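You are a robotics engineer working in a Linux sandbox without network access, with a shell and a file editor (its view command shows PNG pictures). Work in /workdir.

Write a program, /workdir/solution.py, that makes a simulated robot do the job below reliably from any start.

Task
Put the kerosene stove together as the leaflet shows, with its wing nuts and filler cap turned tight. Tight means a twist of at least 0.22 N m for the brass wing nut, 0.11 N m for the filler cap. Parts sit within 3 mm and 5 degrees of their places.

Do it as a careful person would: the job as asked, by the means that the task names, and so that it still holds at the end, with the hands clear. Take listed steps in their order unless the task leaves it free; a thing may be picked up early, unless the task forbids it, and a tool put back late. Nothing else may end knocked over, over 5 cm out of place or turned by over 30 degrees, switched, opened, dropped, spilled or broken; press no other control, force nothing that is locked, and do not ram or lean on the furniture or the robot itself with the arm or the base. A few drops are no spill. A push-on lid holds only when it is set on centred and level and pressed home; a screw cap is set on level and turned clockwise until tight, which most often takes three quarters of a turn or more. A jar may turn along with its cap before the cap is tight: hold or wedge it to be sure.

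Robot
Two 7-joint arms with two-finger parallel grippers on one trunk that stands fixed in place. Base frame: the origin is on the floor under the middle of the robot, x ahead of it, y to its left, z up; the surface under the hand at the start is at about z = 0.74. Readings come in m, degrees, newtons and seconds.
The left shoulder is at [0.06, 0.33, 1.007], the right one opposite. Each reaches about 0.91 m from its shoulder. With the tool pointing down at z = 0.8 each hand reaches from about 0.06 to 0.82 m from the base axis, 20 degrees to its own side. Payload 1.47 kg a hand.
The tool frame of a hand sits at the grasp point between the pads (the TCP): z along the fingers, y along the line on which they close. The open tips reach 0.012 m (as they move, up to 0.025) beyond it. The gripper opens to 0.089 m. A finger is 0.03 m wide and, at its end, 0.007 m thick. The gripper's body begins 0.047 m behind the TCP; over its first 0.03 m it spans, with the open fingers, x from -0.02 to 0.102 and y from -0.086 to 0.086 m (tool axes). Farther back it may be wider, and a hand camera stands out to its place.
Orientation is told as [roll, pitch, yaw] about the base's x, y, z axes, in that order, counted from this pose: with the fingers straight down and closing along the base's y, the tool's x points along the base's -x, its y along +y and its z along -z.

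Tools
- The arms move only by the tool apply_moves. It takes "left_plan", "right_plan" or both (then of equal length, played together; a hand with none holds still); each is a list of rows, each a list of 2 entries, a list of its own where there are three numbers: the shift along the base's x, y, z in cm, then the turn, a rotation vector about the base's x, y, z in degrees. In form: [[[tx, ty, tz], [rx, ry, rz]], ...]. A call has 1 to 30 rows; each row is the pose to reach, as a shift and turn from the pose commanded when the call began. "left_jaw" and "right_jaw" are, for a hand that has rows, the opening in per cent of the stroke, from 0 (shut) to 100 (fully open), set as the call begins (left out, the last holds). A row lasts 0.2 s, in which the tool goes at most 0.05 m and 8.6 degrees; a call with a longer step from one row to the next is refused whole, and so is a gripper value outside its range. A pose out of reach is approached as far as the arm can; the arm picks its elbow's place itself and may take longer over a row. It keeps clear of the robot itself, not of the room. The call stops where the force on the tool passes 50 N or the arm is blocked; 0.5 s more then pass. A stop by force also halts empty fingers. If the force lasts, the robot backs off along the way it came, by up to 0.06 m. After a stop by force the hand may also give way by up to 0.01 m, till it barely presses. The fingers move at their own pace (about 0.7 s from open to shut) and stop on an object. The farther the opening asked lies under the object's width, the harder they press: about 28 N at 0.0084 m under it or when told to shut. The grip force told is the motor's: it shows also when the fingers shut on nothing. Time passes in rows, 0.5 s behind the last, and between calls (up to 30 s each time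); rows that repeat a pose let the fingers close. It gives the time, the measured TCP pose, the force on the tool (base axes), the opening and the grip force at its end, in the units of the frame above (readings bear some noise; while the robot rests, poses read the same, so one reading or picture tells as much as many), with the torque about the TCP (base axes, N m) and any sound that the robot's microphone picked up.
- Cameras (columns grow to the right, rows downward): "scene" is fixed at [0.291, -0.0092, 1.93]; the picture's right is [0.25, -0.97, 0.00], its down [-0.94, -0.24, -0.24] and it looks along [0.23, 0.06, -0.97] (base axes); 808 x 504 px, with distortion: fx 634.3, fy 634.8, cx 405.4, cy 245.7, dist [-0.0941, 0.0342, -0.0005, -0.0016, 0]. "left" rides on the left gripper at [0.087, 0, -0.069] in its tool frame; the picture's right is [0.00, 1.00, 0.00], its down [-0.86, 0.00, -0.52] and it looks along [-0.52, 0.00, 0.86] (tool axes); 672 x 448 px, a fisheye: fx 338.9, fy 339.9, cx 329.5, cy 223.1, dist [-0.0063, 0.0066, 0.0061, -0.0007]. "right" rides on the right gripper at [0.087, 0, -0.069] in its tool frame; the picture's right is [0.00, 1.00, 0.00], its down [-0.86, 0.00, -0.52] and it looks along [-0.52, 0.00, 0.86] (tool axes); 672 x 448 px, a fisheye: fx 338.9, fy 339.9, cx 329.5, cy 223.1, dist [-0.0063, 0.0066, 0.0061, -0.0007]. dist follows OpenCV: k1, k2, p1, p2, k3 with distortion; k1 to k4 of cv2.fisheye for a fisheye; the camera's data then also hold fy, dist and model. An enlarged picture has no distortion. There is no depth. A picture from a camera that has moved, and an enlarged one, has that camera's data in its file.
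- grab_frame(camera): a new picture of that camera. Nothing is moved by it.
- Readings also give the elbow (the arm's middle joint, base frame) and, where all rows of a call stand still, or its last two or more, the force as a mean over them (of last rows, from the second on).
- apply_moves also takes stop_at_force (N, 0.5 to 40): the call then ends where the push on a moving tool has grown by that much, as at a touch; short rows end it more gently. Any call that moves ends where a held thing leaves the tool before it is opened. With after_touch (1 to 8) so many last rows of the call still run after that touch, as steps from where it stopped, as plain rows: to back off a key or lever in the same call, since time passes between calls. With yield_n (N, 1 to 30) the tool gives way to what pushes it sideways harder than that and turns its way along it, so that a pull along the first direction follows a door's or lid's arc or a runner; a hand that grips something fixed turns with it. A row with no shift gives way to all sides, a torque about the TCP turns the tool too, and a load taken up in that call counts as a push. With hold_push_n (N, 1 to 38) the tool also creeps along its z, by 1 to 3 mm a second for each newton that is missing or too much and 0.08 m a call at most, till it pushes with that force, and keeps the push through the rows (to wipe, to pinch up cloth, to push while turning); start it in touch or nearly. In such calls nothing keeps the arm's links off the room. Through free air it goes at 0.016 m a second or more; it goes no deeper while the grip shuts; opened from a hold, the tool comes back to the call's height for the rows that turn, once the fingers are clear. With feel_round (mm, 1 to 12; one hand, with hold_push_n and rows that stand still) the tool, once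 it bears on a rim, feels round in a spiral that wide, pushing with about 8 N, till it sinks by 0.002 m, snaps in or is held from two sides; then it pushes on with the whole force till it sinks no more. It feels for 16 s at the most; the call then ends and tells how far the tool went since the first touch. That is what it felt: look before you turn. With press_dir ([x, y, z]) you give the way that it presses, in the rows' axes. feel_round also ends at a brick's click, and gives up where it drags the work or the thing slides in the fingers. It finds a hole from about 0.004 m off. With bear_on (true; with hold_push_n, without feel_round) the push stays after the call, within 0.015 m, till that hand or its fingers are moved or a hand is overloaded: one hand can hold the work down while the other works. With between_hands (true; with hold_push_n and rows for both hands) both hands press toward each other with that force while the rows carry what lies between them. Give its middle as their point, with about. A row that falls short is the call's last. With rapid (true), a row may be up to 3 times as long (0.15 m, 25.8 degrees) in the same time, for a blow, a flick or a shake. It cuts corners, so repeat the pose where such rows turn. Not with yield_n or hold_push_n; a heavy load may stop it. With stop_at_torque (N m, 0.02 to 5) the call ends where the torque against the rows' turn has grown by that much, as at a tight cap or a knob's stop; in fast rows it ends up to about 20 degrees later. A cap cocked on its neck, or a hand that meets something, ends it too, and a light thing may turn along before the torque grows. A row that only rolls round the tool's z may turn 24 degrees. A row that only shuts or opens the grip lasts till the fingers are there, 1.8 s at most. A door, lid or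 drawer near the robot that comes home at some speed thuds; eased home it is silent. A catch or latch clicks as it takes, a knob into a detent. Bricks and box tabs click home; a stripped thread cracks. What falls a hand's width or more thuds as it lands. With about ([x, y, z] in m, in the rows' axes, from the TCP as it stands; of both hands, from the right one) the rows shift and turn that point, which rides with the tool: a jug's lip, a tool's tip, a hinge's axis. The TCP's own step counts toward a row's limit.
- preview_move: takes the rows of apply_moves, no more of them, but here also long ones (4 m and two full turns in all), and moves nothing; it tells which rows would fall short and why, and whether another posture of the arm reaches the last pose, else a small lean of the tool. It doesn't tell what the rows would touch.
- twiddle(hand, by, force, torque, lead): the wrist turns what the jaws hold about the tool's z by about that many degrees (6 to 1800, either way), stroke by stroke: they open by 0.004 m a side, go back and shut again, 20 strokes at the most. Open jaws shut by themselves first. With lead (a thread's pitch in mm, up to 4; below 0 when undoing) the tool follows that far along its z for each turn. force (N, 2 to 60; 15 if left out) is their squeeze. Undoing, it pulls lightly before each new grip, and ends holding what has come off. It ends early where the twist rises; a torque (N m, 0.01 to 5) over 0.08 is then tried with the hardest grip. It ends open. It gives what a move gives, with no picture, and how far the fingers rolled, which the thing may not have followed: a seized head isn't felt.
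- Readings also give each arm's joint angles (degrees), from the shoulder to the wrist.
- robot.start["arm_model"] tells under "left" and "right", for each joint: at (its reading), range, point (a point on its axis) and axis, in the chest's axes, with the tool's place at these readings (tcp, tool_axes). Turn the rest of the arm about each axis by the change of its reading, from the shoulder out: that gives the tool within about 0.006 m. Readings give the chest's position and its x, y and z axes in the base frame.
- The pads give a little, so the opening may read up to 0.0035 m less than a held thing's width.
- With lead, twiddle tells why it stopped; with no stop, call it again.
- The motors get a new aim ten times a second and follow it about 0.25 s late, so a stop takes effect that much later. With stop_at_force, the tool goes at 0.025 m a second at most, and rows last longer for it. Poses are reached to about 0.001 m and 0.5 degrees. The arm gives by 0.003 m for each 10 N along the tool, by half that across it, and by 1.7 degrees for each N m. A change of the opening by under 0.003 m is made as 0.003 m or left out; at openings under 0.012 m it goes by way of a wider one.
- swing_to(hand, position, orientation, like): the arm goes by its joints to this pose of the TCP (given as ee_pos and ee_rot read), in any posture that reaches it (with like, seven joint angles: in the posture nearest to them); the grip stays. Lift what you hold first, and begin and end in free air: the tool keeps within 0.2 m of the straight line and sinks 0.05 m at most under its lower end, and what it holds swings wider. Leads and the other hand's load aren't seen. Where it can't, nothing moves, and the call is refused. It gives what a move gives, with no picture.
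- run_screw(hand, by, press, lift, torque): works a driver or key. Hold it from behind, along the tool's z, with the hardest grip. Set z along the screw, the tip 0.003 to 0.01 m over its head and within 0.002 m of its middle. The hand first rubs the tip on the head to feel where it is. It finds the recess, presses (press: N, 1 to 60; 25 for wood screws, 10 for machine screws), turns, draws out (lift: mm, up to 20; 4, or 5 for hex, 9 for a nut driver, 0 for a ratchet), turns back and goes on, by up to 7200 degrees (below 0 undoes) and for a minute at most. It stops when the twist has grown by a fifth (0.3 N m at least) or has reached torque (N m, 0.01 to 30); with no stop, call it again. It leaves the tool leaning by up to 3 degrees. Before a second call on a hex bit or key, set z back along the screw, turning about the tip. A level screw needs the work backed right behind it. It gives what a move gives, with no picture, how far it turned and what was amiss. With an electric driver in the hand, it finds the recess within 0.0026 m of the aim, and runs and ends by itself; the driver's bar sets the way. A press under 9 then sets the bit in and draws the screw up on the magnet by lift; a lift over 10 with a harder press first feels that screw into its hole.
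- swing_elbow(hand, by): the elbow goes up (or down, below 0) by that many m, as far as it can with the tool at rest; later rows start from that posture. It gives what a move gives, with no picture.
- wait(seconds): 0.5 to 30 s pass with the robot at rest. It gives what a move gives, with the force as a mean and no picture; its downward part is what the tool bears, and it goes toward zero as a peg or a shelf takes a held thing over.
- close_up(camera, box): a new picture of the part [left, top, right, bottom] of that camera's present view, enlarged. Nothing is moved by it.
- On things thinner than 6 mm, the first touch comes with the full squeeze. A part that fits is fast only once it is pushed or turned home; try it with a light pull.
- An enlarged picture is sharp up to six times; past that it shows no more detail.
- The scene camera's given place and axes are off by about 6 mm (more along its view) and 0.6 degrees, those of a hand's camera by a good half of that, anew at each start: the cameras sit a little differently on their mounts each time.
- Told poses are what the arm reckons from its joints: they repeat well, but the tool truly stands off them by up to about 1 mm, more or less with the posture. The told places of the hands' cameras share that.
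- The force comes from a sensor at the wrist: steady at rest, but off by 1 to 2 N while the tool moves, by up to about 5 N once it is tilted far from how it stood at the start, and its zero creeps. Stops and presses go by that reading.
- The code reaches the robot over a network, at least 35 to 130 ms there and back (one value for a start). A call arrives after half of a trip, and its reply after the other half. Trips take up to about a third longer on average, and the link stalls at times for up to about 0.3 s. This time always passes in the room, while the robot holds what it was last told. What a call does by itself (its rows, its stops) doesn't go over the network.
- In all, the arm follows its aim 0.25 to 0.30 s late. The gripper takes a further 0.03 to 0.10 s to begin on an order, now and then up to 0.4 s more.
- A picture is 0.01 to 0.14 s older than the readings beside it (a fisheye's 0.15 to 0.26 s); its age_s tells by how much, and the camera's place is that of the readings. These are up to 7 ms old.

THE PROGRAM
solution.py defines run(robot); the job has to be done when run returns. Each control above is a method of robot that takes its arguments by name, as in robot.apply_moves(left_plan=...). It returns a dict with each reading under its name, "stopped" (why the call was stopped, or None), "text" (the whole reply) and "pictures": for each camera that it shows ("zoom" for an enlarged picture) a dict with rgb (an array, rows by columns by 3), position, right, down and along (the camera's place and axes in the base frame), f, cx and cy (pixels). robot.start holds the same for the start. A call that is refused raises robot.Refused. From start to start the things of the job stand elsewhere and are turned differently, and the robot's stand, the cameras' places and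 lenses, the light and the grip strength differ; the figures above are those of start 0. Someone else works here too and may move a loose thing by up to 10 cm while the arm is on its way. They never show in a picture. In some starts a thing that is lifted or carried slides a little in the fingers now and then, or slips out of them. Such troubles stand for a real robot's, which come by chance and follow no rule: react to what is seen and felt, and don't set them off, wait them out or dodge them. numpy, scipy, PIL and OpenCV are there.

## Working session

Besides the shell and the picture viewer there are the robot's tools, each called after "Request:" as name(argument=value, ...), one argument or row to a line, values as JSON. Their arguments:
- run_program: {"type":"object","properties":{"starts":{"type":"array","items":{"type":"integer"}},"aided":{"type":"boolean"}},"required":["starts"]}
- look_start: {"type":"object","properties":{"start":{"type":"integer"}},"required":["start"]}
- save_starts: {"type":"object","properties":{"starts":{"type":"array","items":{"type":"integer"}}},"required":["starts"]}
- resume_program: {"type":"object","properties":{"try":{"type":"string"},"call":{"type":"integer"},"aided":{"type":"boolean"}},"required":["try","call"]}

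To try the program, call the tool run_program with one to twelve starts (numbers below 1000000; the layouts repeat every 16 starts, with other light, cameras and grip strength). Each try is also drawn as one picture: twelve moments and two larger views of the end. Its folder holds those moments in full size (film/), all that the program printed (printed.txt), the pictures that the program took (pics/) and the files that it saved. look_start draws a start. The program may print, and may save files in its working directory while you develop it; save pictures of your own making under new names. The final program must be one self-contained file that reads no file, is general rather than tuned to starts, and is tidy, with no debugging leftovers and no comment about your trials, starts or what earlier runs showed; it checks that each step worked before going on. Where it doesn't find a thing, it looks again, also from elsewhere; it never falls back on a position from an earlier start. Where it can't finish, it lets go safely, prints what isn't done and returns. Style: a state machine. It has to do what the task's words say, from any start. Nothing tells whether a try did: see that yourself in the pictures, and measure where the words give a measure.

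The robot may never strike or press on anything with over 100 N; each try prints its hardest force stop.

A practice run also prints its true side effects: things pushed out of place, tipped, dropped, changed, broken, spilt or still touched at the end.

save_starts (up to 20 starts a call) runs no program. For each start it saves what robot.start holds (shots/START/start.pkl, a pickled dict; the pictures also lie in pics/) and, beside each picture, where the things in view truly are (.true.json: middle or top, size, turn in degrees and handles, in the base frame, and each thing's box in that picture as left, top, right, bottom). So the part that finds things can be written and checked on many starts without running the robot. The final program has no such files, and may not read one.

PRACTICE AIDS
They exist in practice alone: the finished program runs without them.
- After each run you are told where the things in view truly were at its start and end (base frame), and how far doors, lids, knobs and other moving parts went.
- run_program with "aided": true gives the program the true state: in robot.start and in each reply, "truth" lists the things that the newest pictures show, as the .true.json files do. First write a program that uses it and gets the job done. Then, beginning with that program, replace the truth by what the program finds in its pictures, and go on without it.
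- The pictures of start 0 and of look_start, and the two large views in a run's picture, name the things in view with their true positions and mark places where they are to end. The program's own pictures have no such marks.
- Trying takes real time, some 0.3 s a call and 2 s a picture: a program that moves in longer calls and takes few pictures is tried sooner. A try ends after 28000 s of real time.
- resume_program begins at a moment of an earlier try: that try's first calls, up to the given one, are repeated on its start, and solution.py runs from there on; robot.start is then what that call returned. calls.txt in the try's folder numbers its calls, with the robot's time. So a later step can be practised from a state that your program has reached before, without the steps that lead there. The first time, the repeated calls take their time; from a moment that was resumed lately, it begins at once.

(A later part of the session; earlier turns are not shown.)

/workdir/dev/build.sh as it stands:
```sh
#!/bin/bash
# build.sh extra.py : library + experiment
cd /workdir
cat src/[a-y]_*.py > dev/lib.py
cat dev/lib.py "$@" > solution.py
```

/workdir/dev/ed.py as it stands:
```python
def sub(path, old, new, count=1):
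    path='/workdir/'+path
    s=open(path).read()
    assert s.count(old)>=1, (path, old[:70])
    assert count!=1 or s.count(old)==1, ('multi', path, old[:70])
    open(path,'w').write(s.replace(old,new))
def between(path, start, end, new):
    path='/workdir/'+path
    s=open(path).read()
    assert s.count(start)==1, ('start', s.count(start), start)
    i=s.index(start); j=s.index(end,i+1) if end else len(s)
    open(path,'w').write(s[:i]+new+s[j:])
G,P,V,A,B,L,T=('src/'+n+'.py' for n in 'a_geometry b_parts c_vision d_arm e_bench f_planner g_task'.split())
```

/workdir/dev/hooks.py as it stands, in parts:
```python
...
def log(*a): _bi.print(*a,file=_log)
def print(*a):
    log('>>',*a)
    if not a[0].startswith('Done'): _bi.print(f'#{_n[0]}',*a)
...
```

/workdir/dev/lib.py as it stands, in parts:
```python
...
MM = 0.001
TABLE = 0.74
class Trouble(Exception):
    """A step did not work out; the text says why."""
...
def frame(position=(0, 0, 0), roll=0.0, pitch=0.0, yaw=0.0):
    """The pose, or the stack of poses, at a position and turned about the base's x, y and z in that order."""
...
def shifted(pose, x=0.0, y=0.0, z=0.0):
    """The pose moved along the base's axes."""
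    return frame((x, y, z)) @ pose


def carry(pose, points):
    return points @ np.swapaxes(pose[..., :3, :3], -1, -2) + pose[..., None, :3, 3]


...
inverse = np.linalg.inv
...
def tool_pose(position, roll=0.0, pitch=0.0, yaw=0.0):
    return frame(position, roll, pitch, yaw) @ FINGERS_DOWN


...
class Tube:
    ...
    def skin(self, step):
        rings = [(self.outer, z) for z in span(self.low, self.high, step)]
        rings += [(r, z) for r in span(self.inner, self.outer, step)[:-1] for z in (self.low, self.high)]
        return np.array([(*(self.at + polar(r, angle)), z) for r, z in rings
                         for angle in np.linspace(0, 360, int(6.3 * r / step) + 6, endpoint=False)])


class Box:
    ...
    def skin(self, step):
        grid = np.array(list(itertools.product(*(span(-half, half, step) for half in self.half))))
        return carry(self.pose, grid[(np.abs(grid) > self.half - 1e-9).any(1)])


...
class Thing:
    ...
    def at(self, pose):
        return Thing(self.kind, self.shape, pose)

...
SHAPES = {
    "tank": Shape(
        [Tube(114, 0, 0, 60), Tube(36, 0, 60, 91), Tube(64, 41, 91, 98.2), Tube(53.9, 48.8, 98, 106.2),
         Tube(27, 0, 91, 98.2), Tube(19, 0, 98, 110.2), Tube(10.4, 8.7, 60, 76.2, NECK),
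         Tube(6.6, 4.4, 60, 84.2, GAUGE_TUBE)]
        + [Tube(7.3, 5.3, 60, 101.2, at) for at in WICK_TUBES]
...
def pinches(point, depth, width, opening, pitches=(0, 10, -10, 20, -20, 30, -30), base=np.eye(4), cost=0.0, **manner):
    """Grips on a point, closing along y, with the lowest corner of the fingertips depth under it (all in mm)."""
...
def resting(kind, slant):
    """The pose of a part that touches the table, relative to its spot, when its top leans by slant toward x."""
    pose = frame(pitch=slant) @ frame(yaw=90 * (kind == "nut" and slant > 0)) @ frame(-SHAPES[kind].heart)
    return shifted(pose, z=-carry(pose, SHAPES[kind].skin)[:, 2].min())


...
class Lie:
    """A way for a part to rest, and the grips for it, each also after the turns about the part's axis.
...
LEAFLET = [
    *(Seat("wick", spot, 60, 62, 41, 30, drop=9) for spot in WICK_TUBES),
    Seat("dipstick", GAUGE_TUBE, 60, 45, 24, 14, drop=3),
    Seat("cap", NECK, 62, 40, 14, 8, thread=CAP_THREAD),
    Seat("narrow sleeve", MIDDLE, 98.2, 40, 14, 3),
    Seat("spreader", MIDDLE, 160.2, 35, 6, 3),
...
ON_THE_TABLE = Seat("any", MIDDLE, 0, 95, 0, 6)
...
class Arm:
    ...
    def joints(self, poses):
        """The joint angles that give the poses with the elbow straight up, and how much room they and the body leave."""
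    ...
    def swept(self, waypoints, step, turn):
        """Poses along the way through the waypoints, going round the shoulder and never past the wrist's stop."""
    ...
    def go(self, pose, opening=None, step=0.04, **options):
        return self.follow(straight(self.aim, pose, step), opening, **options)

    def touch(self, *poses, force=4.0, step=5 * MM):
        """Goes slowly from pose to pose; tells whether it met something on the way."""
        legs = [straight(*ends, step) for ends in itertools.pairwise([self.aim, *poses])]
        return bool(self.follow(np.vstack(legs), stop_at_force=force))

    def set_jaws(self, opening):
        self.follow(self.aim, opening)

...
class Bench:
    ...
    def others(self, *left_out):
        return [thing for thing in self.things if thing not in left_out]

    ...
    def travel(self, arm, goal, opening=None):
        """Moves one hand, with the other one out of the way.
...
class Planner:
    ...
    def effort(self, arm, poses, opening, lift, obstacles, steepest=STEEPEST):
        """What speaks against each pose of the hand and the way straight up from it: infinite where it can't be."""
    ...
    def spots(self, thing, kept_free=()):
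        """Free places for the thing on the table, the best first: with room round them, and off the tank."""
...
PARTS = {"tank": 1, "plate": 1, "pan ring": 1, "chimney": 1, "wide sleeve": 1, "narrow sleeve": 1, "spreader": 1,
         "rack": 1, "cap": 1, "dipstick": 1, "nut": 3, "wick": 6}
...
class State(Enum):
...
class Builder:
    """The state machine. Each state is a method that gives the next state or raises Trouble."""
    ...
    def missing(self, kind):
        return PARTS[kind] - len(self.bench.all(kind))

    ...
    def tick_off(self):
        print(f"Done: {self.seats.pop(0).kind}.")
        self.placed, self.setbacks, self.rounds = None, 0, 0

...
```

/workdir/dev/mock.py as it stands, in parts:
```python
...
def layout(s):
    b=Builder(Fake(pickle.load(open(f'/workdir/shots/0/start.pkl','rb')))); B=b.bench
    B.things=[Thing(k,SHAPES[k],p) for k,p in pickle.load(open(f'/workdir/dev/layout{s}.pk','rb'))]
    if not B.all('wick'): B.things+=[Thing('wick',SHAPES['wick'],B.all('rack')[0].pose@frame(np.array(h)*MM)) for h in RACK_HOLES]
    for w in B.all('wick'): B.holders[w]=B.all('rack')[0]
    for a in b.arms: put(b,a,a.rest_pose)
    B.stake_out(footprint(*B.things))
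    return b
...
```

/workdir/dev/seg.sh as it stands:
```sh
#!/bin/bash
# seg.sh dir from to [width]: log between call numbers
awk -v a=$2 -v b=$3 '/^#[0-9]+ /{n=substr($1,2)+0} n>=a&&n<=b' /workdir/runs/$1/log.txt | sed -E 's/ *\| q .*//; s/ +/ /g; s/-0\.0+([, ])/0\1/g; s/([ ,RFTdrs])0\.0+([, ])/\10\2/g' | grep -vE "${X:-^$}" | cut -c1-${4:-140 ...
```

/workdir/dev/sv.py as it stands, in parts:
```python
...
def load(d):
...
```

View /workdir/dev/o.png

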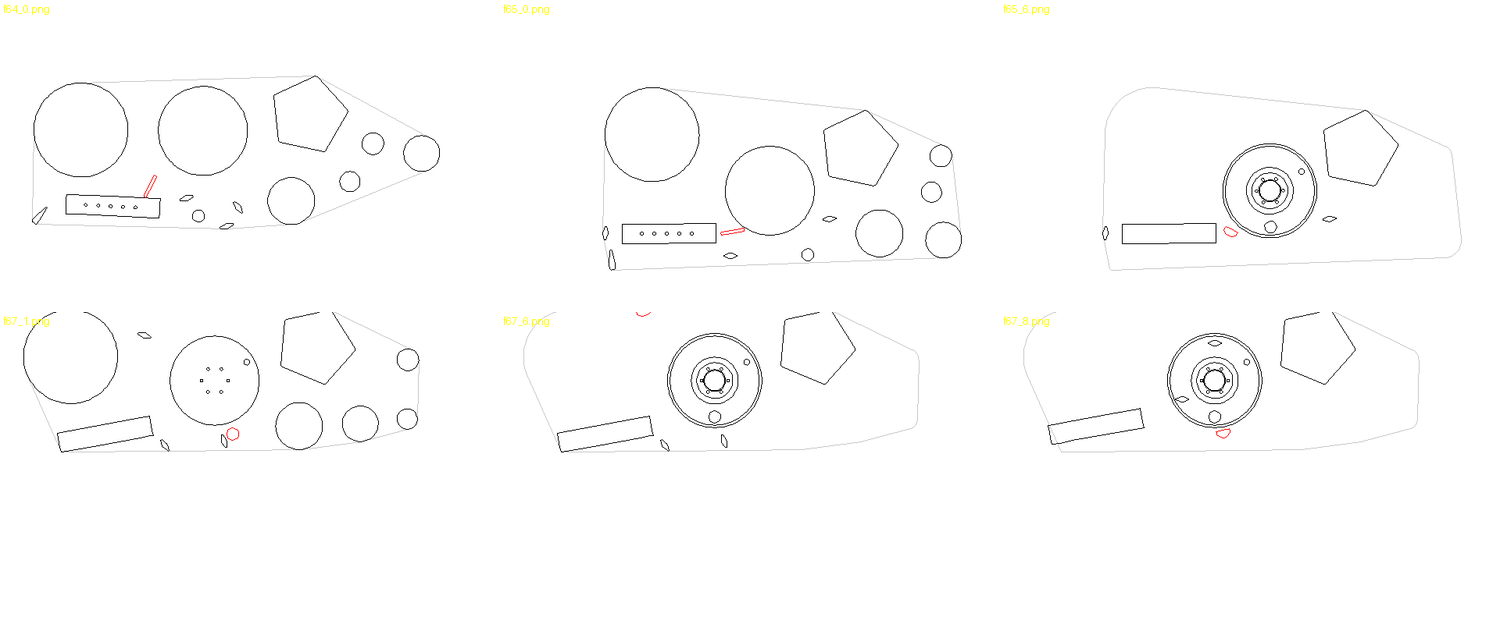

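```bash
cd /workdir && PYTHONPATH=dev python - <<'EOF'
from ed import *
between(P,'def lying(kind','STEEP = ','''def by_ends(kind, slant, level, depth, cost=0):
    """Grips on both ends of a lying part, at a level over the table; they serve to move it, not to right it."""
    pose = resting(kind, slant)
    xs = carry(pose, SHAPES[kind].skin)[:, 0]
    middle, width = frame(((xs.min() + xs.max()) / 2, 0, 0), yaw=90), np.ptp(xs) / MM
    return pinches((0, 0, level), depth, width, min(width + 16, 89), base=inverse(pose) @ middle, cost=cost)


def lying(kind, slant, height, depth, width, **manner):
    """The lie of a small part on its side, to be pinched at a height on its axis."""
    pose = resting(kind, slant)
    point = carry(pose, np.array([[0, 0, height * MM]]))[0] / MM
    grips = pinches(point, depth, width, width + 13, (35, 45, 25, 55, 0, 15, -15, -30, -45), inverse(pose),
                    sink=2 * MM * (point[2] - depth < 1))
    return Lie(slant, grips + by_ends(kind, slant, point[2], depth, cost=8), **manner)


def toppled(kind, grips):
    """The lie of a sleeve on its side, to be righted by the grips at its rim."""
    return Lie(90, grips + by_ends(kind, 90, 2 * SHAPES[kind].radius / MM - 6, 10), (0, 180), righted=10)


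''')
EOF
dev/build.sh dev/hooks.py; cat dev/e24.py
cd dev; (K=wick,nut timeout 400 python mockf.py 64 65 > m1.txt 2>&1 &) ; K=wick,nut timeout 400 python mockf.py 67 68 69 > m2.txt 2>&1; sleep 5; cat m1.txt m2.txt
```

```text
def run(robot):
    global STRONG
    STRONG=100
    b=Builder(robot); b.seats=[LEAFLET[11],LEAFLET[12]]; b.run()
64 wick90: rack:l3/0>0=0 l14/20>20=90 r13/35>55=0 (9s) |nut120: FAIL (39s) |nut94: r2/0>0=94 l11/45>29=20 l2/0>0=0 (6s) |nut120: r1/0>0=120 r15/55>32=33 r1/10>10=0 (6s)
65 wick90: FAIL (2s) |cap180: l1/0>0=180 l9/30>50=100 r6/35>35=20 l0/0>0=0 (33s) |narr90: r6/15>15=90 l13/40>40=10 l1/0>0=0 (9s) |spre137: r14/30>57=50 r1/0>0=0 (1s) |wide90: r4/0>0=90 r10/40>40=10 r1/0>0=0 (6s) |chim90: r3/0>0=90 r10/50>30=10 r3/0>0=0 (6s) |nut94: FAIL (2s) |nut120: pan :r1/0>0=0 FAIL (42s) |nut94: rack:l5/0>0=0 l6/15>15=94 l10/45>29=20 r3/10>10=0 (23s)
67 wick90: l7/15>15=90 r14/30>60=0 (7s) |nut120: FAIL (15s) |nut94: rack:l0/0>0=0 l11/45>29=20 l1/10>10=0 (3s) |nut94: FAIL (4s)
68 wick90: l7/15>15=90 r11/30>60=0 (4s) |nut120: rack:l4/0>0=0 r3/0>0=120 l15/55>32=33 l2/0>0=0 (10s) |nut120: r2/0>0=120 l15/55>32=33 l2/10>10=0 (8s) |nut94: l4/0>0=94 l10/15>59=20 l2/0>0=0 (14s)
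69 wick90: l12/30>60=0 (0s) |nut120: r3/0>0=120 l15/55>32=33 l2/0>0=0 (3s) |nut120: l5/15>15=120 l16/55>32=33 l2/10>10=0 (5s) |nut94: l2/0>0=94 l11/15>59=20 l2/0>0=0 (8s)
```

```bash
cd /workdir && cat > dev/e26.py <<'EOF'

_aim=Builder.aim; _fallen=[]; _fin=Builder.finish
KINDS={'wick':(1,25),'cap':(1,55),'narrow sleeve':(1,50),'spreader':(1,58),'wide sleeve':(1,58),'chimney':(1,60),'nut':(3,58)}
def aim(self):
    e=self.errand; th,a=e.thing,e.arm
    if e.seat is not ON_THE_TABLE and th.kind in KINDS and e.seat not in _fallen and self.seats[0] not in _fallen and sum(s.kind==th.kind for s in _fallen)<KINDS[th.kind][0]:
        _fallen.append(self.seats[0]); B=self.bench; best=None
        for spot in self.planner.spots(th)[:3]:
            for yaw,(roll,pitch) in itertools.product(range(0,360,30),((0,KINDS[th.kind][1]),)):
                p=tool_pose((0,0,0),roll,pitch,yaw); t=th.at(p@a.load.pose); p=shifted(p,*(spot-t.middle)[:2],TABLE+0.004-t.skin[:,2].min())
                for up in (0,0.01,0.02,0.03):
                    q=shifted(p,z=up); ef=self.planner.effort(a,q[None],a.opening+0.02,0.06,B.others(th))[0]+up*100
                    if best is None or ef<best[0]: best=ef,q
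        log('DROP',best[0])
        if best[0]<np.inf:
            B.travel(a,shifted(best[1],z=0.06)); a.touch(best[1]); a.set_jaws(min(0.089,a.opening+0.03)); a.go(a.aim@frame((0,0,-0.03)))
            raise Trouble(f'test: laid the {th.kind} down')
    return _aim(self)
Builder.aim=aim
def finish(self):
    if self.seats and not any(a.load for a in self.arms):
        print('SKIP',self.seats[0].kind); k=self.seats[0].kind
        if self.missing(k): PARTS[k]-=1
        self.tick_off(); return State.PLAN
    return _fin(self)
Builder.finish=finish
Builder.tighten=lambda self:(self.tick_off(),State.PLAN)[1]
PATIENCE=6
def run(robot):
    b=Builder(robot); b.seats=[LEAFLET[0],*LEAFLET[7:16]]; b.run()
EOF
dev/build.sh dev/hooks.py dev/e26.py
```

```text
(no output)
```

Request:
run_program(
  starts=[66,70],
)

```text
start 66: the program ran to its end; ended at 1535 s after 695 calls; force stops 0; side effects: none; picture: runs/043_start66/film.png
truly, at the start (base frame, m): stove tank middle [0.638, 0.077, 0.845], turned 178.0 degrees; stove wick middle [0.441, 0.343, 0.778], turned -89.0 degrees; stove wick middle [0.441, 0.311, 0.778], turned -89.0 degrees; stove wick middle [0.442, 0.279, 0.778], turned -89.0 degrees; stove wick middle [0.443, 0.247, 0.778], turned -89.0 degrees; stove wick middle [0.443, 0.215, 0.778], turned -89.0 degrees; stove wick middle [0.444, 0.183, 0.778], turned -89.0 degrees; fuel dipstick middle [0.36, 0.344, 0.745], turned 79.0 degrees; narrow flame sleeve middle [0.561, -0.472, 0.774], turned 175.0 degrees; flame spreader middle [0.66, -0.419, 0.754], turned 173.0 degrees; wide flame sleeve middle [0.469, -0.335, 0.779], turned 19.0 degrees; stove chimney middle [0.42, -0.188, 0.782], turned 166.0 degrees; stove top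 plate middle [0.71, 0.405, 0.746], turned -116.0 degrees; pan ring middle [0.651, -0.25, 0.76], turned 6.0 degrees; brass wing nut middle [0.409, 0.017, 0.749], turned 39.0 degrees; brass wing nut middle [0.483, 0.007, 0.749], turned -67.0 degrees
truly, at the end (base frame, m): stove tank middle [0.615, 0.105, 0.845], turned -177.0 degrees; stove wick middle [0.399, 0.105, 0.744], turned 149.0 degrees; stove wick middle [0.442, 0.279, 0.778], turned -89.0 degrees; stove wick middle [0.443, 0.247, 0.778], turned -89.0 degrees; stove wick middle [0.443, 0.215, 0.778], turned -89.0 degrees; stove wick middle [0.444, 0.183, 0.778], turned -89.0 degrees; fuel dipstick middle [0.36, 0.344, 0.745], turned 79.0 degrees; narrow flame sleeve middle [0.616, 0.106, 0.872], turned 18.0 degrees; flame spreader middle [0.616, 0.105, 0.912], turned 149.0 degrees; wide flame sleeve middle [0.615, 0.105, 0.877], turned -179.0 degrees; stove chimney middle [0.615, 0.105, 0.88], turned 178.0 degrees; stove top plate middle [0.615, 0.103, 0.936], turned -177.0 degrees; pan ring middle [0.651, -0.251, 0.76], turned 7.0 degrees; brass wing nut middle [0.427, -0.043, 0.749], turned -120.0 degrees; brass wing nut middle [0.62, 0.009, 0.948], turned -87.0 degrees; brass wing nut middle [0.696, 0.157, 0.948], turned -155.0 degrees
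#85 Setback: test: laid the wick down.
#151 Setback: test: laid the narrow sleeve down.
#229 Looking again for the narrow sleeve.
#266 Setback: the narrow sleeve didn't come up with the hand.
solution.py:1812: UserWarning: Gimbal lock detected. Setting third angle to zero since it is not possible to uniquely determine all angles.
  state = getattr(self, state.value)()
#301 The narrow sleeve stands elsewhere now.
#353 Setback: the fingers didn't close on the spreader as they should.
#357 The spreader stands elsewhere now.
#368 Setback: test: laid the spreader down.
#416 Setback: test: laid the wide sleeve down.
#460 Setback: test: laid the chimney down.
#618 Setback: test: laid the nut down.
#620 Setback: the right hand has no free way.
#658 Setback: the left hand has no free way.
#681 Setback: test: laid the nut down.
#683 Setback: the left hand has no free way.
#685 Setback: the left hand has no free way.
#687 Setback: the left hand has no free way.
#689 Setback: the left hand has no free way.
#691 Setback: the left hand has no free way.
#693 Setback: the left hand has no free way.
#694 Setback: the left hand has no free way.
#695 Setback: the left hand has no free way.
#695 SKIP nut
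#695 Setback: the left hand has no free way.
#695 The stove is put together.

start 70: the program ran to its end; ended at 1038 s after 466 calls; force stops 0; side effects: none; picture: runs/043_start70/film.png
truly, at the start (base frame, m): stove tank middle [0.59, 0.129, 0.845], turned -90.0 degrees; stove wick middle [0.426, 0.47, 0.778], turned -94.0 degrees; stove wick middle [0.423, 0.438, 0.778], turned -94.0 degrees; stove wick middle [0.421, 0.406, 0.778], turned -94.0 degrees; stove wick middle [0.418, 0.374, 0.778], turned -94.0 degrees; stove wick middle [0.416, 0.342, 0.778], turned -94.0 degrees; stove wick middle [0.413, 0.311, 0.778], turned -94.0 degrees; fuel dipstick middle [0.455, 0.435, 0.746], turned 164.0 degrees; narrow flame sleeve middle [0.543, -0.365, 0.774], turned -111.0 degrees; flame spreader middle [0.698, -0.393, 0.754], turned -163.0 degrees; wide flame sleeve middle [0.465, -0.256, 0.779], turned -78.0 degrees; stove chimney middle [0.432, -0.109, 0.782], turned -85.0 degrees; stove top plate middle [0.66, 0.447, 0.746], turned -114.0 degrees; pan ring middle [0.656, -0.182, 0.76], turned -101.0 degrees; brass wing nut middle [0.41, 0.198, 0.749], turned -52.0 degrees; brass wing nut middle [0.39, 0.122, 0.749], turned 37.0 degrees
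truly, at the end (base frame, m): stove tank middle [0.59, 0.129, 0.845], turned -90.0 degrees; stove wick middle [0.555, -0.073, 0.744], turned 150.0 degrees; stove wick middle [0.42, 0.406, 0.778], turned -94.0 degrees; stove wick middle [0.418, 0.374, 0.778], turned -94.0 degrees; stove wick middle [0.416, 0.342, 0.778], turned -94.0 degrees; stove wick middle [0.413, 0.31, 0.778], turned -94.0 degrees; fuel dipstick middle [0.455, 0.435, 0.746], turned 164.0 degrees; narrow flame sleeve middle [0.59, 0.129, 0.872], turned 180.0 degrees; flame spreader middle [0.59, 0.13, 0.912], turned 147.0 degrees; wide flame sleeve middle [0.589, 0.13, 0.877], turned -95.0 degrees; stove chimney middle [0.59, 0.129, 0.88], turned 163.0 degrees; stove top plate middle [0.59, 0.128, 0.936], turned -90.0 degrees; pan ring middle [0.656, -0.182, 0.76], turned -101.0 degrees; brass wing nut middle [0.431, -0.109, 0.749], turned 63.0 degrees; brass wing nut middle [0.686, 0.128, 0.948], turned -179.0 degrees; brass wing nut middle [0.453, -0.068, 0.749], turned -119.0 degrees
#70 Setback: test: laid the wick down.
#123 Setback: test: laid the cap down.
#169 Setback: test: laid the narrow sleeve down.
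#211 Setback: test: laid the spreader down.
#252 Setback: the left hand was stopped on its way (stopped in row 19 (left hand): the arm was blocked; the commanded pose is now the measured one).
#274 Setback: test: laid the chimney down.
#379 Setback: test: laid the nut down.
#423 Setback: test: laid the nut down.
#425 Setback: the left hand has no free way.
#427 Setback: the left hand has no free way.
#429 Setback: the left hand has no free way.
#431 Setback: the left hand has no free way.
#433 Setback: the left hand has no free way.
#435 Setback: the left hand has no free way.
#437 Setback: the left hand has no free way.
#439 Setback: the left hand has no free way.
#439 SKIP nut
#439 Setback: the left hand has no free way.
#441 Setback: the left hand has no free way.
#454 Setback: test: laid the nut down.
#456 Setback: the left hand has no free way.
#458 Setback: the left hand has no free way.
#460 Setback: the left hand has no free way.
#462 Setback: the left hand has no free way.
#464 Setback: the left hand has no free way.
#466 Setback: the left hand has no free way.
#466 SKIP nut
#466 Setback: the left hand has no free way.
#466 The stove is put together.
```

```bash
cd /workdir && for d in runs/043_*; do cp -al $d/pics $d/kept; done; grep "errand\|search\|find_lie\|>>\|SOUND\|find_near\|look_at_load" runs/043_start66/log.txt | sed -n '14,200p' | sed 's/search discover/S/; s/ s-\?[0-9.]*$//' | cut -c1-135 | head -150
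```

```text
  find_near fetch tank M(0.85,740) d0.0,-0.5,0.0 r-0.0,0.0,0.0
  find_near slide tank M(0.67,599) d-0.1,-0.5,0.0 r0.0,-0.0,0.5
  errand tank left RELAY [612.4,107.5,740.2 | 0.0,0.0,-177.7] 11.4 -0,-45,62 -> -0,-45,62 cpu 2
  find_near fetch tank M(0.83,902) d-0.1,-1.0,-0.1 r-0.0,-0.0,0.1
  find_near slide tank M(0.71,495) d-0.3,0.4,-0.1 r0.0,-0.0,-0.4
  errand wick left seat 1.0 -0,-0,-89 -> 0,0,-178 cpu 0
  find_near fetch wick M(0.97,58) d0.0,-0.4,-0.0 r-0.0,-0.0,0.0
>> Setback: test: laid the wick down.
  find_near take_stock rack M(0.77,588) d0.1,0.4,-0.3 r0.0,0.0,-0.1
  S wick 90 [(0.48, '[414.5,130.1,743.0 | 0.3,88.2,-122.2]')]
  find_lie confirm wick M(0.75,117) d-0.9,0.3,1.1 r1.1,-0.7,1.5
  errand wick left seat 11.1 -0,-30,59 -> 0,60,-118 cpu 1
  find_near fetch wick M(1.00,85) d-30.7,-51.2,0.2 r0.3,0.5,179.8
  errand wick left seat 1.0 -0,-0,-89 -> 0,0,-178 cpu 1
  find_near fetch wick M(0.95,57) d-0.1,-1.0,0.0 r0.0,-0.0,0.0
  fit look_at_load wick M(0.83,70) d0.1,-0.1,-0.2 r0.0,0.3,0.0
>> Done: wick.
  errand cap left seat 2.1 0,-0,45 -> 0,-0,-103 cpu 0
  find_near fetch cap M(0.81,79) d0.0,-0.2,0.0 r-0.0,-0.0,-0.0
  fit look_at_load cap M(0.93,81) d-0.2,-0.1,-0.2 r-0.6,0.5,0.0
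>> Done: cap.
  errand narrow sleeve right seat 2.6 -0,10,75 -> 0,10,-147 cpu 1
  find_near fetch narrow sleeve M(0.81,131) d-0.5,-0.6,-0.0 r-0.0,-0.0,-0.0
>> Setback: test: laid the narrow sleeve down.
  S narrow sleeve 0 [(0.61, '[525.1,-100.6,740.0 | 0.0,-0.0,0.0]')]
  S narrow sleeve 90 [(0.29, '[398.3,-250.1,766.1 | -179.0,89.9,90.8]'), (0.21, '[398.7,7.7,766.0 | 0.9,90.0,90.2]'), (0.17, '[398.9,-1
  find_lie confirm narrow sleeve M(0.56,184) d0.4,0.3,-0.0 r0.0,0.0,0.0
  find_lie confirm narrow sleeve M(0.17,45) d3.0,1.6,1.3 r2.2,-0.0,-1.3
  find_lie confirm narrow sleeve M(0.43,111) d20.2,28.5,-2.2 r3.0,2.8,90.7
  find_lie confirm narrow sleeve M(0.46,111) d20.9,28.0,-1.8 r2.3,2.4,89.1
  find_lie confirm narrow sleeve M(0.16,53) d1.2,2.4,-0.0 r0.0,0.0,-0.2
  S narrow sleeve 0 [(0.63, '[526.0,-100.8,740.0 | 0.0,0.0,0.0]')]
  S narrow sleeve 90 [(0.22, '[231.8,170.9,765.8 | -1.8,89.6,-88.2]'), (0.21, '[877.9,-275.5,765.6 | -2.7,89.3,-84.8]'), (0.2, '[847.2,
  find_lie confirm narrow sleeve M(0.53,174) d-0.3,-0.0,-0.1 r-0.0,-0.0,-0.0
  find_lie confirm narrow sleeve M(0.15,49) d0.4,-27.8,-25.8 r-89.5,-5.6,0.0
  find_lie confirm narrow sleeve M(0.37,35) d-0.5,1.0,0.3 r0.5,0.1,1.3
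  find_lie confirm narrow sleeve M(0.28,65) d-18.6,-20.6,-1.9 r-1.8,-2.8,52.4
>> Looking again for the narrow sleeve.
  S narrow sleeve 0 [(0.63, '[525.2,-99.7,740.0 | 0.0,-0.0,-0.0]')]
  S narrow sleeve 90 [(0.3, '[978.2,-666.6,766.1 | 179.8,89.8,-89.8]'), (0.22, '[811.4,35.7,765.5 | -0.7,89.2,-83.1]'), (0.21, '[815.5,
  find_lie confirm narrow sleeve M(0.67,220) d0.2,-0.9,0.0 r0.0,0.0,0.0
  errand narrow sleeve left seat 0.0 0,0,15 -> 0,0,-162 cpu 0
  find_near fetch narrow sleeve M(0.83,134) d0.4,0.2,0.0 r-0.0,0.0,0.0
>> Setback: the narrow sleeve didn't come up with the hand.
  S narrow sleeve 0 [(0.2, '[640.3,-225.4,740.0 | -0.0,-0.0,0.0]'), (0.12, '[492.2,-278.6,740.0 | -0.0,0.0,0.0]'), (0.11, '[621.8,-284.
  S narrow sleeve 90 [(0.29, '[491.4,-89.8,766.1 | 178.9,89.8,-14.7]')]
  find_lie confirm narrow sleeve M(0.76,148) d-0.7,-1.9,-0.1 r0.0,0.1,-0.5
  errand narrow sleeve left RELAY [510.9,-121.7,766.0 | -120.0,90.0,0.0] 0.0 0,-0,-104 -> 0,0,-150 cpu 3
  find_near fetch narrow sleeve M(0.88,79) d-0.1,-0.1,-0.1 r0.0,0.1,-0.1
  fit look_at_load narrow sleeve M(0.81,71) d-0.3,0.0,-0.1 r0.0,-0.1,0.4
  errand narrow sleeve right RELAY [490.9,-87.2,746.5 | 0.0,10.0,-60.0] 10.8 0,40,120 -> 0,-40,-60 cpu 0
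  search review narrow sleeve 90 [(0.32, '[519.6,-116.6,765.8 | 0.1,89.7,119.9]')]
>> The narrow sleeve stands elsewhere now.
  errand narrow sleeve right RELAY [499.8,-82.0,746.5 | 0.0,10.0,-60.2] 11.9 0,40,120 -> 0,-40,-60 cpu 0
  find_near fetch narrow sleeve M(0.74,68) d-0.8,0.1,-0.1 r0.2,0.1,0.4
  fit look_at_load narrow sleeve M(0.82,59) d-1.5,-0.1,1.8 r0.0,-2.4,-0.0
  S narrow sleeve 0 [(0.6, '[496.7,-75.5,740.0 | 0.0,0.0,-0.0]')]
  S narrow sleeve 90 [(0.42, '[335.3,35.7,766.2 | -179.5,89.7,-86.5]')]
  find_lie confirm narrow sleeve M(0.77,252) d-0.8,0.3,-0.1 r-0.0,0.0,0.0
  errand narrow sleeve left seat 0.0 -0,0,15 -> 0,0,-162 cpu 0
  find_near fetch narrow sleeve M(0.85,137) d0.6,0.1,0.0 r-0.0,0.0,0.0
  fit look_at_load narrow sleeve M(0.89,131) d-0.7,0.4,-0.6 r-0.2,-0.1,0.0
>> Done: narrow sleeve.
  errand spreader right seat 3.1 0,20,90 -> 0,20,-147 cpu 1
  find_near fetch spreader M(0.97,89) d-0.4,-0.5,0.0 r0.0,0.0,-0.0
>> Setback: the fingers didn't close on the spreader as they should.
  errand spreader right seat 3.4 -0,20,-105 -> 0,20,-147 cpu 1
  search review spreader 0 [(0.87, '[734.0,-441.1,740.0 | 0.0,0.0,-0.0]')]
>> The spreader stands elsewhere now.
  errand spreader right seat 3.4 0,20,120 -> 0,20,-147 cpu 1
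  find_near fetch spreader M(0.98,90) d1.0,-0.2,-0.0 r-0.0,0.0,0.0
>> Setback: test: laid the spreader down.
  S spreader 0 [(0.74, '[545.7,-133.3,740.0 | 0.0,-0.0,0.0]')]
  S spreader 137 [(0.51, '[562.4,-128.7,765.6 | -180.0,43.1,19.4]')]
  find_lie confirm spreader M(0.59,111) d-0.4,0.8,0.1 r0.0,0.0,-0.0
  find_lie confirm spreader M(0.73,137) d-17.5,-4.8,-25.6 r-45.6,129.1,0.0
  errand spreader left seat 1.2 -0,0,-116 -> 0,0,-132 cpu 0
  find_near fetch spreader M(0.89,82) d0.4,-0.5,0.0 r0.0,0.0,0.0
  fit look_at_load spreader M(0.90,62) d-0.1,-0.2,-0.2 r0.7,-0.1,0.0
>> Done: spreader.
  errand wide sleeve right seat 4.3 -0,10,-90 -> 0,10,-102 cpu 1
  find_near fetch wide sleeve M(0.88,177) d-0.7,-0.7,-0.0 r0.0,0.0,-0.0
>> Setback: test: laid the wide sleeve down.
  S wide sleeve 0 [(0.58, '[571.1,-158.0,740.0 | 0.0,0.0,-0.0]')]
  S wide sleeve 90 [(0.37, '[325.9,13.3,786.0 | 179.6,89.9,-89.3]')]
  find_lie confirm wide sleeve M(0.80,335) d-1.0,0.3,-0.1 r0.0,0.0,-0.0
  errand wide sleeve left seat 2.6 -0,-0,-135 -> -0,0,-177 cpu 1
  find_near fetch wide sleeve M(0.87,188) d-0.0,-0.3,0.0 r0.0,-0.0,-0.0
  fit look_at_load wide sleeve M(0.92,169) d0.3,-1.3,0.8 r0.5,-0.3,0.0
>> Done: wide sleeve.
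  errand chimney left seat 1.5 -0,-0,15 -> -0,-0,108 cpu 1
  find_near fetch chimney M(0.88,218) d0.2,-0.3,0.0 r-0.0,-0.0,-0.0
>> Setback: test: laid the chimney down.
  S chimney 0 [(0.18, '[484.5,-240.9,740.0 | -0.0,-0.0,-0.0]'), (0.12, '[629.3,-217.4,740.0 | 0.0,0.0,0.0]'), (0.12, '[469.2,-212.3,740
  S chimney 90 [(0.41, '[456.6,-192.0,800.1 | 179.8,89.5,120.2]')]
  find_lie confirm chimney M(0.65,286) d0.1,0.4,-0.2 r-0.3,-0.2,-0.3
  errand chimney right RELAY [474.1,-221.6,752.4 | 0.0,10.0,-59.8] 9.5 -0,-50,120 -> 0,30,120 cpu 1
  find_near fetch chimney M(0.75,190) d-0.2,-0.1,-0.4 r-0.2,-0.1,-0.1
  fit look_at_load chimney M(0.86,90) d-0.5,1.0,0.9 r-0.6,0.1,-0.5
  S chimney 0 [(0.64, '[470.0,-223.8,740.0 | -0.0,0.0,0.0]')]
  S chimney 90 [(0.3, '[315.5,-130.6,799.8 | -0.4,89.7,96.4]'), (0.21, '[360.4,7.9,799.9 | 0.7,89.9,-101.6]'), (0.15, '[269.5,-134.9,80
  find_lie confirm chimney M(0.55,240) d-0.4,-0.3,-0.3 r0.0,0.0,-0.0
  find_lie confirm chimney M(0.17,73) d-16.7,7.5,-0.3 r0.3,0.0,-6.9
  find_lie confirm chimney M(0.14,41) d20.4,-30.6,-0.1 r-0.0,0.1,-77.6
  find_lie confirm chimney M(0.11,55) d22.3,27.8,-60.1 r66.5,-60.8,-0.0
  find_lie confirm chimney M(0.15,66) d-6.4,-1.0,0.0 r0.7,-1.5,-0.3
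  S chimney 0 [(0.66, '[470.0,-223.2,740.0 | -0.0,0.0,-0.0]')]
  S chimney 90 [(0.18, '[876.5,-248.6,800.7 | -179.7,89.0,-168.1]'), (0.16, '[269.6,108.0,799.4 | 0.7,89.2,92.0]'), (0.16, '[472.1,-199
  find_lie confirm chimney M(0.64,278) d-0.3,-0.1,-0.1 r-0.0,-0.0,0.0
  errand chimney left seat 1.5 -0,0,30 -> -0,-0,108 cpu 1
  find_near fetch chimney M(0.82,207) d0.5,-0.5,-0.0 r-0.0,-0.0,0.0
  fit look_at_load chimney M(0.30,67) d-2.1,1.4,1.1 r-1.1,-1.1,-0.0
  best_fit look_at_load chimney M(0.52,115) d-1.0,4.1,5.0 r-2.7,-0.3,0.0
>> Done: chimney.
  errand nut left RELAY [383.7,-141.8,740.0 | 0.0,0.0,0.0] 1.5 -0,-0,23 -> 0,-0,90 cpu 2
  find_near fetch nut M(0.79,116) d0.9,0.8,-0.0 r-0.0,0.0,-0.1
  fit look_at_load nut M(0.89,136) d0.0,-0.0,0.0 r0.1,0.3,0.1
  errand plate left RELAY [564.7,386.8,756.1 | -0.4,7.7,4.1] 1.4 0,-0,98 -> 8,-0,98 cpu 2
  find_near fetch plate M(0.73,363) d0.9,-1.1,0.0 r-0.0,-0.0,0.0
  find_near slide plate M(0.65,318) d-0.6,-0.4,-0.0 r-0.0,0.0,0.0
  errand plate left seat 0.9 12,-6,-137 -> 17,-0,162 cpu 1
  find_near fetch plate M(0.68,305) d0.1,0.4,0.0 r-0.0,0.0,-0.3
  fit look_at_load plate M(0.80,163) d0.7,-0.2,-0.5 r0.1,-0.6,0.2
  best_fit look_at_load plate M(0.83,170) d0.8,-0.3,-0.7 r-0.1,-1.1,0.0
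>> Done: plate.
  errand nut right seat 2.2 0,-10,180 -> -0,-10,78 cpu 2
  find_near fetch nut M(0.96,176) d-0.1,-0.6,-0.0 r-0.0,-0.0,0.2
>> Setback: test: laid the nut down.
>> Setback: the right hand has no free way.
  S nut 0 [(0.51, '[489.4,-117.8,740.0 | 0.0,-0.0,-59.1]')]
  find_lie confirm nut M(0.75,242) d0.0,0.4,-0.1 r0.0,0.0,0.9
  errand nut left seat 2.3 -0,-0,122 -> -0,-0,93 cpu 2
  find_near fetch nut M(0.95,173) d0.0,0.3,0.0 r-0.0,0.0,-0.1
  fit look_at_load nut M(0.94,169) d0.6,-0.1,0.3 r-0.1,0.6,0.2
>> Done: nut.
  errand nut left seat 2.9 0,0,128 -> 0,-0,33 cpu 1
  find_near fetch nut M(0.91,147) d-0.9,0.2,0.0 r-0.0,0.0,-11.0
>> Setback: the left hand has no free way.
  fit look_at_load nut M(0.45,70) d0.0,0.4,-0.0 r-0.0,0.6,-1.8
  best_fit look_at_load nut M(0.97,145) d-0.7,-0.3,3.8 r0.1,-0.4,9.7
>> Done: nut.
  errand nut left seat 1.3 0,0,37 -> -0,-0,153 cpu 0
  find_near fetch nut M(0.90,157) d0.4,-0.3,-0.0 r-0.0,-0.0,2.0
>> Setback: test: laid the nut down.
>> Setback: the left hand has no free way.
>> Setback: the left hand has no free way.
>> Setback: the left hand has no free way.
>> Setback: the left hand has no free way.
>> Setback: the left hand has no free way.
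>> Setback: the left hand has no free way.
```

```bash
cd /workdir && X='NOTHING' dev/seg.sh 043_start66 612 626 175;  X='NOTHING' dev/seg.sh 043_start66 655 662 175; X='NOTHING' dev/seg.sh 043_start66 677 695 175 | grep -v "^==\|jaw\|>>"; X='NOTHING' dev/seg.sh 043_start70 249 256 175;  X='NOTHING' dev/seg.sh 043_start70 419 428 175 | grep -v "^==\|jaw\|>>"
```

```text
#612 t1379 r20 force=4 P382.0,-142.3,769.6 R0,-10.0,-179.7 F0.2,0.2,0.3 T-0.01,0.03,0.03 w26.5/0
#613 t1380 r1 jaw=0 P381.9,-142.4,769.5 R0,-10.0,-179.7 F0.2,0.2,0.1 T-0.02,0.04,0.03 w13.9/24
#614 t1382 r7 P381.4,-142.5,864.7 R0,-10.0,-179.7 F0.4,0,0.1 T0.02,0.05,0.02 w13.9/25
DROP 8.121930431770325
#615 t1386 r14 P471.6,-87.7,826.8 R0.1,57.9,120.1 F-0.2,2.1,1.0 T-0.04,0.06,-0.11 w13.9/25
#616 t1389 r13 force=4 P471.9,-87.2,767.3 R0,57.8,120.0 F-0.2,2.3,1.2 T-0.05,0.07,-0.11 w13.9/24
#617 t1390 r1 jaw=49.3 P471.8,-87.3,767.0 R0.1,57.8,120.1 F-0.2,2.1,1.3 T-0.03,0.07,-0.11 w43.9/0
#618 t1391 r1 P458.6,-65.2,783.4 R0,57.8,120.1 F-0.3,2.1,1.3 T-0.04,0.06,-0.11 w43.9/0
>> Setback: test: laid the nut down.
== recover nut real 1502
#619 t1392 r1 jaw=60.6 P458.7,-65.3,783.5 R0,57.8,120.1 F-0.2,1.8,1.1 T-0.03,0.05,-0.09 w54.1/0
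#620 t1394 r4 P459.4,-65.6,843.0 R0.1,57.8,120.1 F-0.1,1.9,1.2 T-0.04,0.06,-0.10 w54.1/0
== seek nut real 1504
>> Setback: the right hand has no free way.
== recover nut real 1505
#621 t1396 r1 jaw=72 P459.4,-65.5,842.9 R0,57.8,120.1 F-0.1,2.0,1.3 T-0.03,0.07,-0.12 w63.9/0
#622 t1397 r5 P458.8,-65.2,903.1 R0,57.8,120.1 F-0.2,2.1,1.3 T-0.04,0.07,-0.11 w63.9/0
== seek nut real 1507
#623 t1400 r10 jaw=100 P464.7,-105.1,958.9 R-0.2,15.1,79.8 F0.3,0.8,0.5 T-0.09,0.03,0 w88.7/0
#625 t1406 r25 jaw=100 P489.5,35.7,1014.0 R0.2,-0.1,-100.0 F0.4,0.3,0.4 T-0.03,0.04,0.01 w88.7/0
#655 t1457 l2 P405.9,-51.7,862.0 R0.1,-0.1,116.9 F0.8,-0.4,-0.9 T0.07,0.12,0 w26.5/0
#656 t1462 l20 force=4 P406.0,-51.2,766.9 R0.1,-0.1,117.0 F1.0,-0.6,-1.3 T0.09,0.15,0 w26.5/0
#657 t1463 l1 jaw=0 P406.0,-51.1,766.8 R0.1,-0.1,117.0 F1.1,-0.5,-1.4 T0.09,0.16,0 w14.3/25
#658 t1465 l7 P405.4,-51.7,862.4 R0,-0.4,117.0 F1.1,-1.3,-1.4 T0.20,0.17,-0.01 w14.3/24
DROP 8.076362552753091
>> Setback: the left hand has no free way.
== recover nut real 1582
#659 t1468 l5 P405.3,-51.4,922.0 R0,-0.4,117.0 F0.9,-0.4,-1.1 T0.06,0.13,0 w14.3/25
== aim nut real 1585
#660 t1472 l15 P695.9,156.3,1002.5 R0.2,-0.4,33.0 F0.9,-1.0,-1.2 T0.16,0.13,0 w13.6/25
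 fit look_at_stove tank M(0.48,291) d0.3,-0.8,0 r0,0,0.3 s-0.2
#662 t1473 l2 P695.8,155.6,999.6 R0.2,-0.4,33.0 F1.2,-0.8,-0.7 T0.13,0.18,0.01 w13.6/25
 fit look_at_load nut M(0.45,70) d0,0.4,0 r0,0.6,-1.8 s-0.1
 best_fit look_at_load nut M(0.97,145) d-0.7,-0.3,3.8 r0.1,-0.4,9.7 s-1.4
 fit look_at_guide tank M(0.95,40) d0.4,0.3,0 r0,0,0.0 s0.0
== insert nut real 1594
#677 t1503 l30 P402.2,390.8,1160.8 R-0.1,9.8,-151.6 F0.6,-1.0,-0.4 T0.16,0.08,0.03 w14.3/24
#678 t1508 l22 P412.8,-68.3,828.9 R0.1,58.2,-120.2 F1.7,-1.3,-0.7 T0.18,0.10,0.25 w14.3/25
#679 t1511 l13 force=4 P412.3,-68.4,769.2 R0,58.2,-120.2 F1.2,-0.9,-0.9 T0.17,0.05,0.18 w14.3/25
#681 t1513 l1 P399.9,-90.2,785.8 R0.1,58.2,-120.2 F1.1,-1.1,-0.4 T0.15,0.06,0.17 w44.5/0
#683 t1516 l4 P399.6,-90.9,845.2 R0.1,58.2,-119.9 F1.1,-0.7,-0.6 T0.14,0.05,0.15 w54.4/0
#685 t1519 l5 P400.1,-90.8,905.3 R0.1,58.2,-119.9 F1.2,-1.1,-0.7 T0.19,0.04,0.18 w64.3/0
#687 t1522 l5 P399.8,-90.5,965.5 R0.2,58.2,-119.9 F1.0,-0.9,-1.0 T0.20,0.02,0.15 w74.5/0
#689 t1526 l5 P400.3,-90.5,1025.2 R0.1,58.2,-119.8 F1.2,-1.2,-0.7 T0.19,0.05,0.19 w84.3/0
#691 t1529 l5 P399.9,-90.2,1085.3 R0.2,58.2,-119.9 F1.5,-1.3,-0.5 T0.18,0.09,0.23 w88.7/0
#693 t1532 l5 P400.2,-90.4,1144.6 R0,58.3,-119.9 F1.3,-0.8,-1.0 T0.19,0.04,0.18 w88.7/0
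#249 t577 l20 force=4 P442.3,-219.6,832.6 R0,0.0,-149.8 F-0.3,0.7,0.6 T-0.11,-0.07,0 w21.6/0
#250 t579 l1 jaw=0 P442.3,-219.6,832.7 R0,0.0,-149.8 F-0.1,0.8,0.6 T-0.10,-0.02,0.01 w5.3/27
#251 t581 l7 P442.4,-219.2,928.3 R-0.1,0,-149.8 F-0.6,0.1,-0.3 T0.02,-0.07,0 w5.3/27
DROP 5.901804665413717
#252 t586 l19 P561.8,-260.9,922.6 R-2.6,58.6,87.8 F-1.0,-0.1,0 T0.18,-0.12,0.13 w5.3/27 the arm was blocked; the c
>> Setback: the left hand was stopped on its way (stopped in row 19 (left hand): the arm was blocked; the commanded pose is now the measured one).
== recover wide sleeve real 621
#253 t587 l4 P562.7,-259.6,981.8 R-2.6,58.5,88.0 F-0.7,0.2,-0.4 T0.10,-0.10,0.09 w5.3/27
== aim wide sleeve real 623
#254 t592 l19 P579.9,171.7,1068.3 R-0.4,-0.1,-164.8 F-0.5,0.1,0 T0.02,-0.08,-0.01 w5.3/27
 fit look_at_stove tank M(0.85,642) d-0.1,-0.5,0 r0,0,-0.2 s0.1
#256 t593 l2 P579.7,171.3,1035.2 R-0.4,-0.1,-164.9 F-0.2,0.7,-0.5 T-0.06,-0.02,0 w5.3/26
 fit look_at_load wide sleeve M(0.90,171) d-0.1,-0.3,0.1 r0.3,-0.1,0 s0.1
 fit look_at_guide tank M(0.96,398) d-0.7,0.5,0 r0,0,0 s0.1
== insert wide sleeve real 633
#419 t951 l7 P394.3,-31.5,861.7 R0,-0.2,149.6 F-0.5,0.4,0.2 T-0.05,-0.08,-0.01 w14.4/28
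DROP 7.550366088827527
#420 t956 l16 P437.7,-93.0,828.9 R0.7,57.7,-119.4 F-0.5,0.9,-0.3 T-0.06,-0.05,-0.11 w14.4/28
#421 t959 l13 force=4 P437.8,-93.1,769.1 R0.7,57.7,-119.5 F-0.3,1.0,-0.3 T-0.05,-0.03,-0.09 w14.4/28
#423 t961 l1 P424.3,-115.5,785.5 R0.7,57.6,-119.5 F-0.2,0.4,-0.3 T0,-0.04,-0.05 w44.4/0
#425 t964 l4 P424.8,-115.6,846.1 R0.7,57.6,-119.5 F-0.3,0.6,-0.4 T0,-0.05,-0.07 w54.4/0
#427 t967 l5 P424.8,-115.5,905.2 R0.5,57.7,-119.6 F-0.3,0.6,-0.3 T-0.01,-0.05,-0.07 w64.3/0
```

```bash
cd /workdir && grep -h "^#25[12] " runs/043_start70/log.txt | sed 's/.*| q/q/'; grep -h "^#\(679\|683\|620\) " runs/043_start66/log.txt | sed 's/.*| q/q/'; cat > dev/t.py <<'EOF'
from mock import *
b=layout(66); B=b.bench
B.things=[B.tank]
for a,p,g in ((b.arms[0],tool_pose((.3998,-.0905,.9655),0.2,58.2,-119.9),None),(b.arms[0],tool_pose((.4424,-.2192,.9283),0,0,-149.8),tool_pose((.5618,-.2609,.9226),0,58,90))):
    g=a.rest_pose if g is None else g
    print(a.joints(p),a.joints(g)); way=a.swept(np.array([p,g]),0.06,15)
    q,r=a.joints(way); hub=way[:,:3,3]-0.247*way[:,:3,2]
    print(np.c_[q,r,hub*1000].round(0))
EOF
cd dev; python t.py
```

```text
q 50,45,10,59,-7,77,88
q -0,73,69,81,-30,20,-47
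q 26,36,35,106,-64,94,150
q -72,-82,113,79,18,81,109
q -72,-76,110,75,14,89,107
(array([ 70.234,  42.692,  -0.   ,  68.055, -43.432, 108.981, 130.971]), np.float64(-2.1336100343598288)) (array([-22.   , -29.092,   0.   , 112.131,  -0.   ,  96.961,   0.   ]), np.float64(45.60000000000003))
[[  65.   29.   -0.   85.  -44.   98.  129.    9.  318. -210. 1126.]
 [  60.   18.   -0.   98.  -44.   89.  125.   21.  338. -144. 1157.]
 [  53.    7.   -0.  109.  -44.   81.  118.   34.  355.  -75. 1187.]
 [  46.   -3.    0.  117.  -42.   74.  109.   43.  367.   -4. 1218.]
 [  37.  -12.    0.  124.  -37.   68.   96.   50.  376.   68. 1247.]
 [  28.  -20.    0.  128.  -31.   65.   81.   46.  381.  140. 1277.]
 [  18.  -26.    0.  129.  -22.   65.   63.   45.  381.  211. 1305.]
 [   8.  -30.    0.  128.  -13.   69.   45.   46.  378.  279. 1333.]
 [  -3.  -32.    0.  124.   -6.   76.   29.   47.  371.  342. 1359.]
 [ -13.  -31.    0.  119.   -1.   86.   13.   45.  361.  398. 1384.]
 [ -22.  -29.    0.  112.   -0.   97.   -0.   46.  347.  446. 1407.]]
(array([55.151, 44.261, -0.   , 59.288,  0.   , 76.451, 85.351]), np.float64(10.478747902463681)) (array([  42.351,   45.153,   -0.   ,   75.835,   75.666,   40.306, -101.651]), np.float64(24.598183629773906))
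[[  57.   45.   -0.   58.   -6.   75.   75.   10.  429. -233. 1173.]
 [  57.   43.   -0.   63.  -12.   67.   65.   14.  413. -233. 1168.]
 [  57.   40.   -0.   72.  -17.   56.   55.   21.  400. -221. 1159.]
 [  56.   36.   -0.   81.  -20.   42.   45.   28.  395. -198. 1148.]
 [  53.   34.   -0.   89.  -19.   27.   32.   15.  401. -166. 1134.]
 [  51.   34.   -0.   94.   -4.   13.    5.    1.  421. -131. 1117.]
 [  53.   37.   -0.   90.   40.   12.  -57.   -0.  456.  -97. 1098.]
 [  48.   39.   -0.   84.   70.   23.  -87.   11.  503.  -69. 1077.]
 [  42.   45.   -0.   76.   76.   40. -102.   25.  562.  -51. 1053.]]
```

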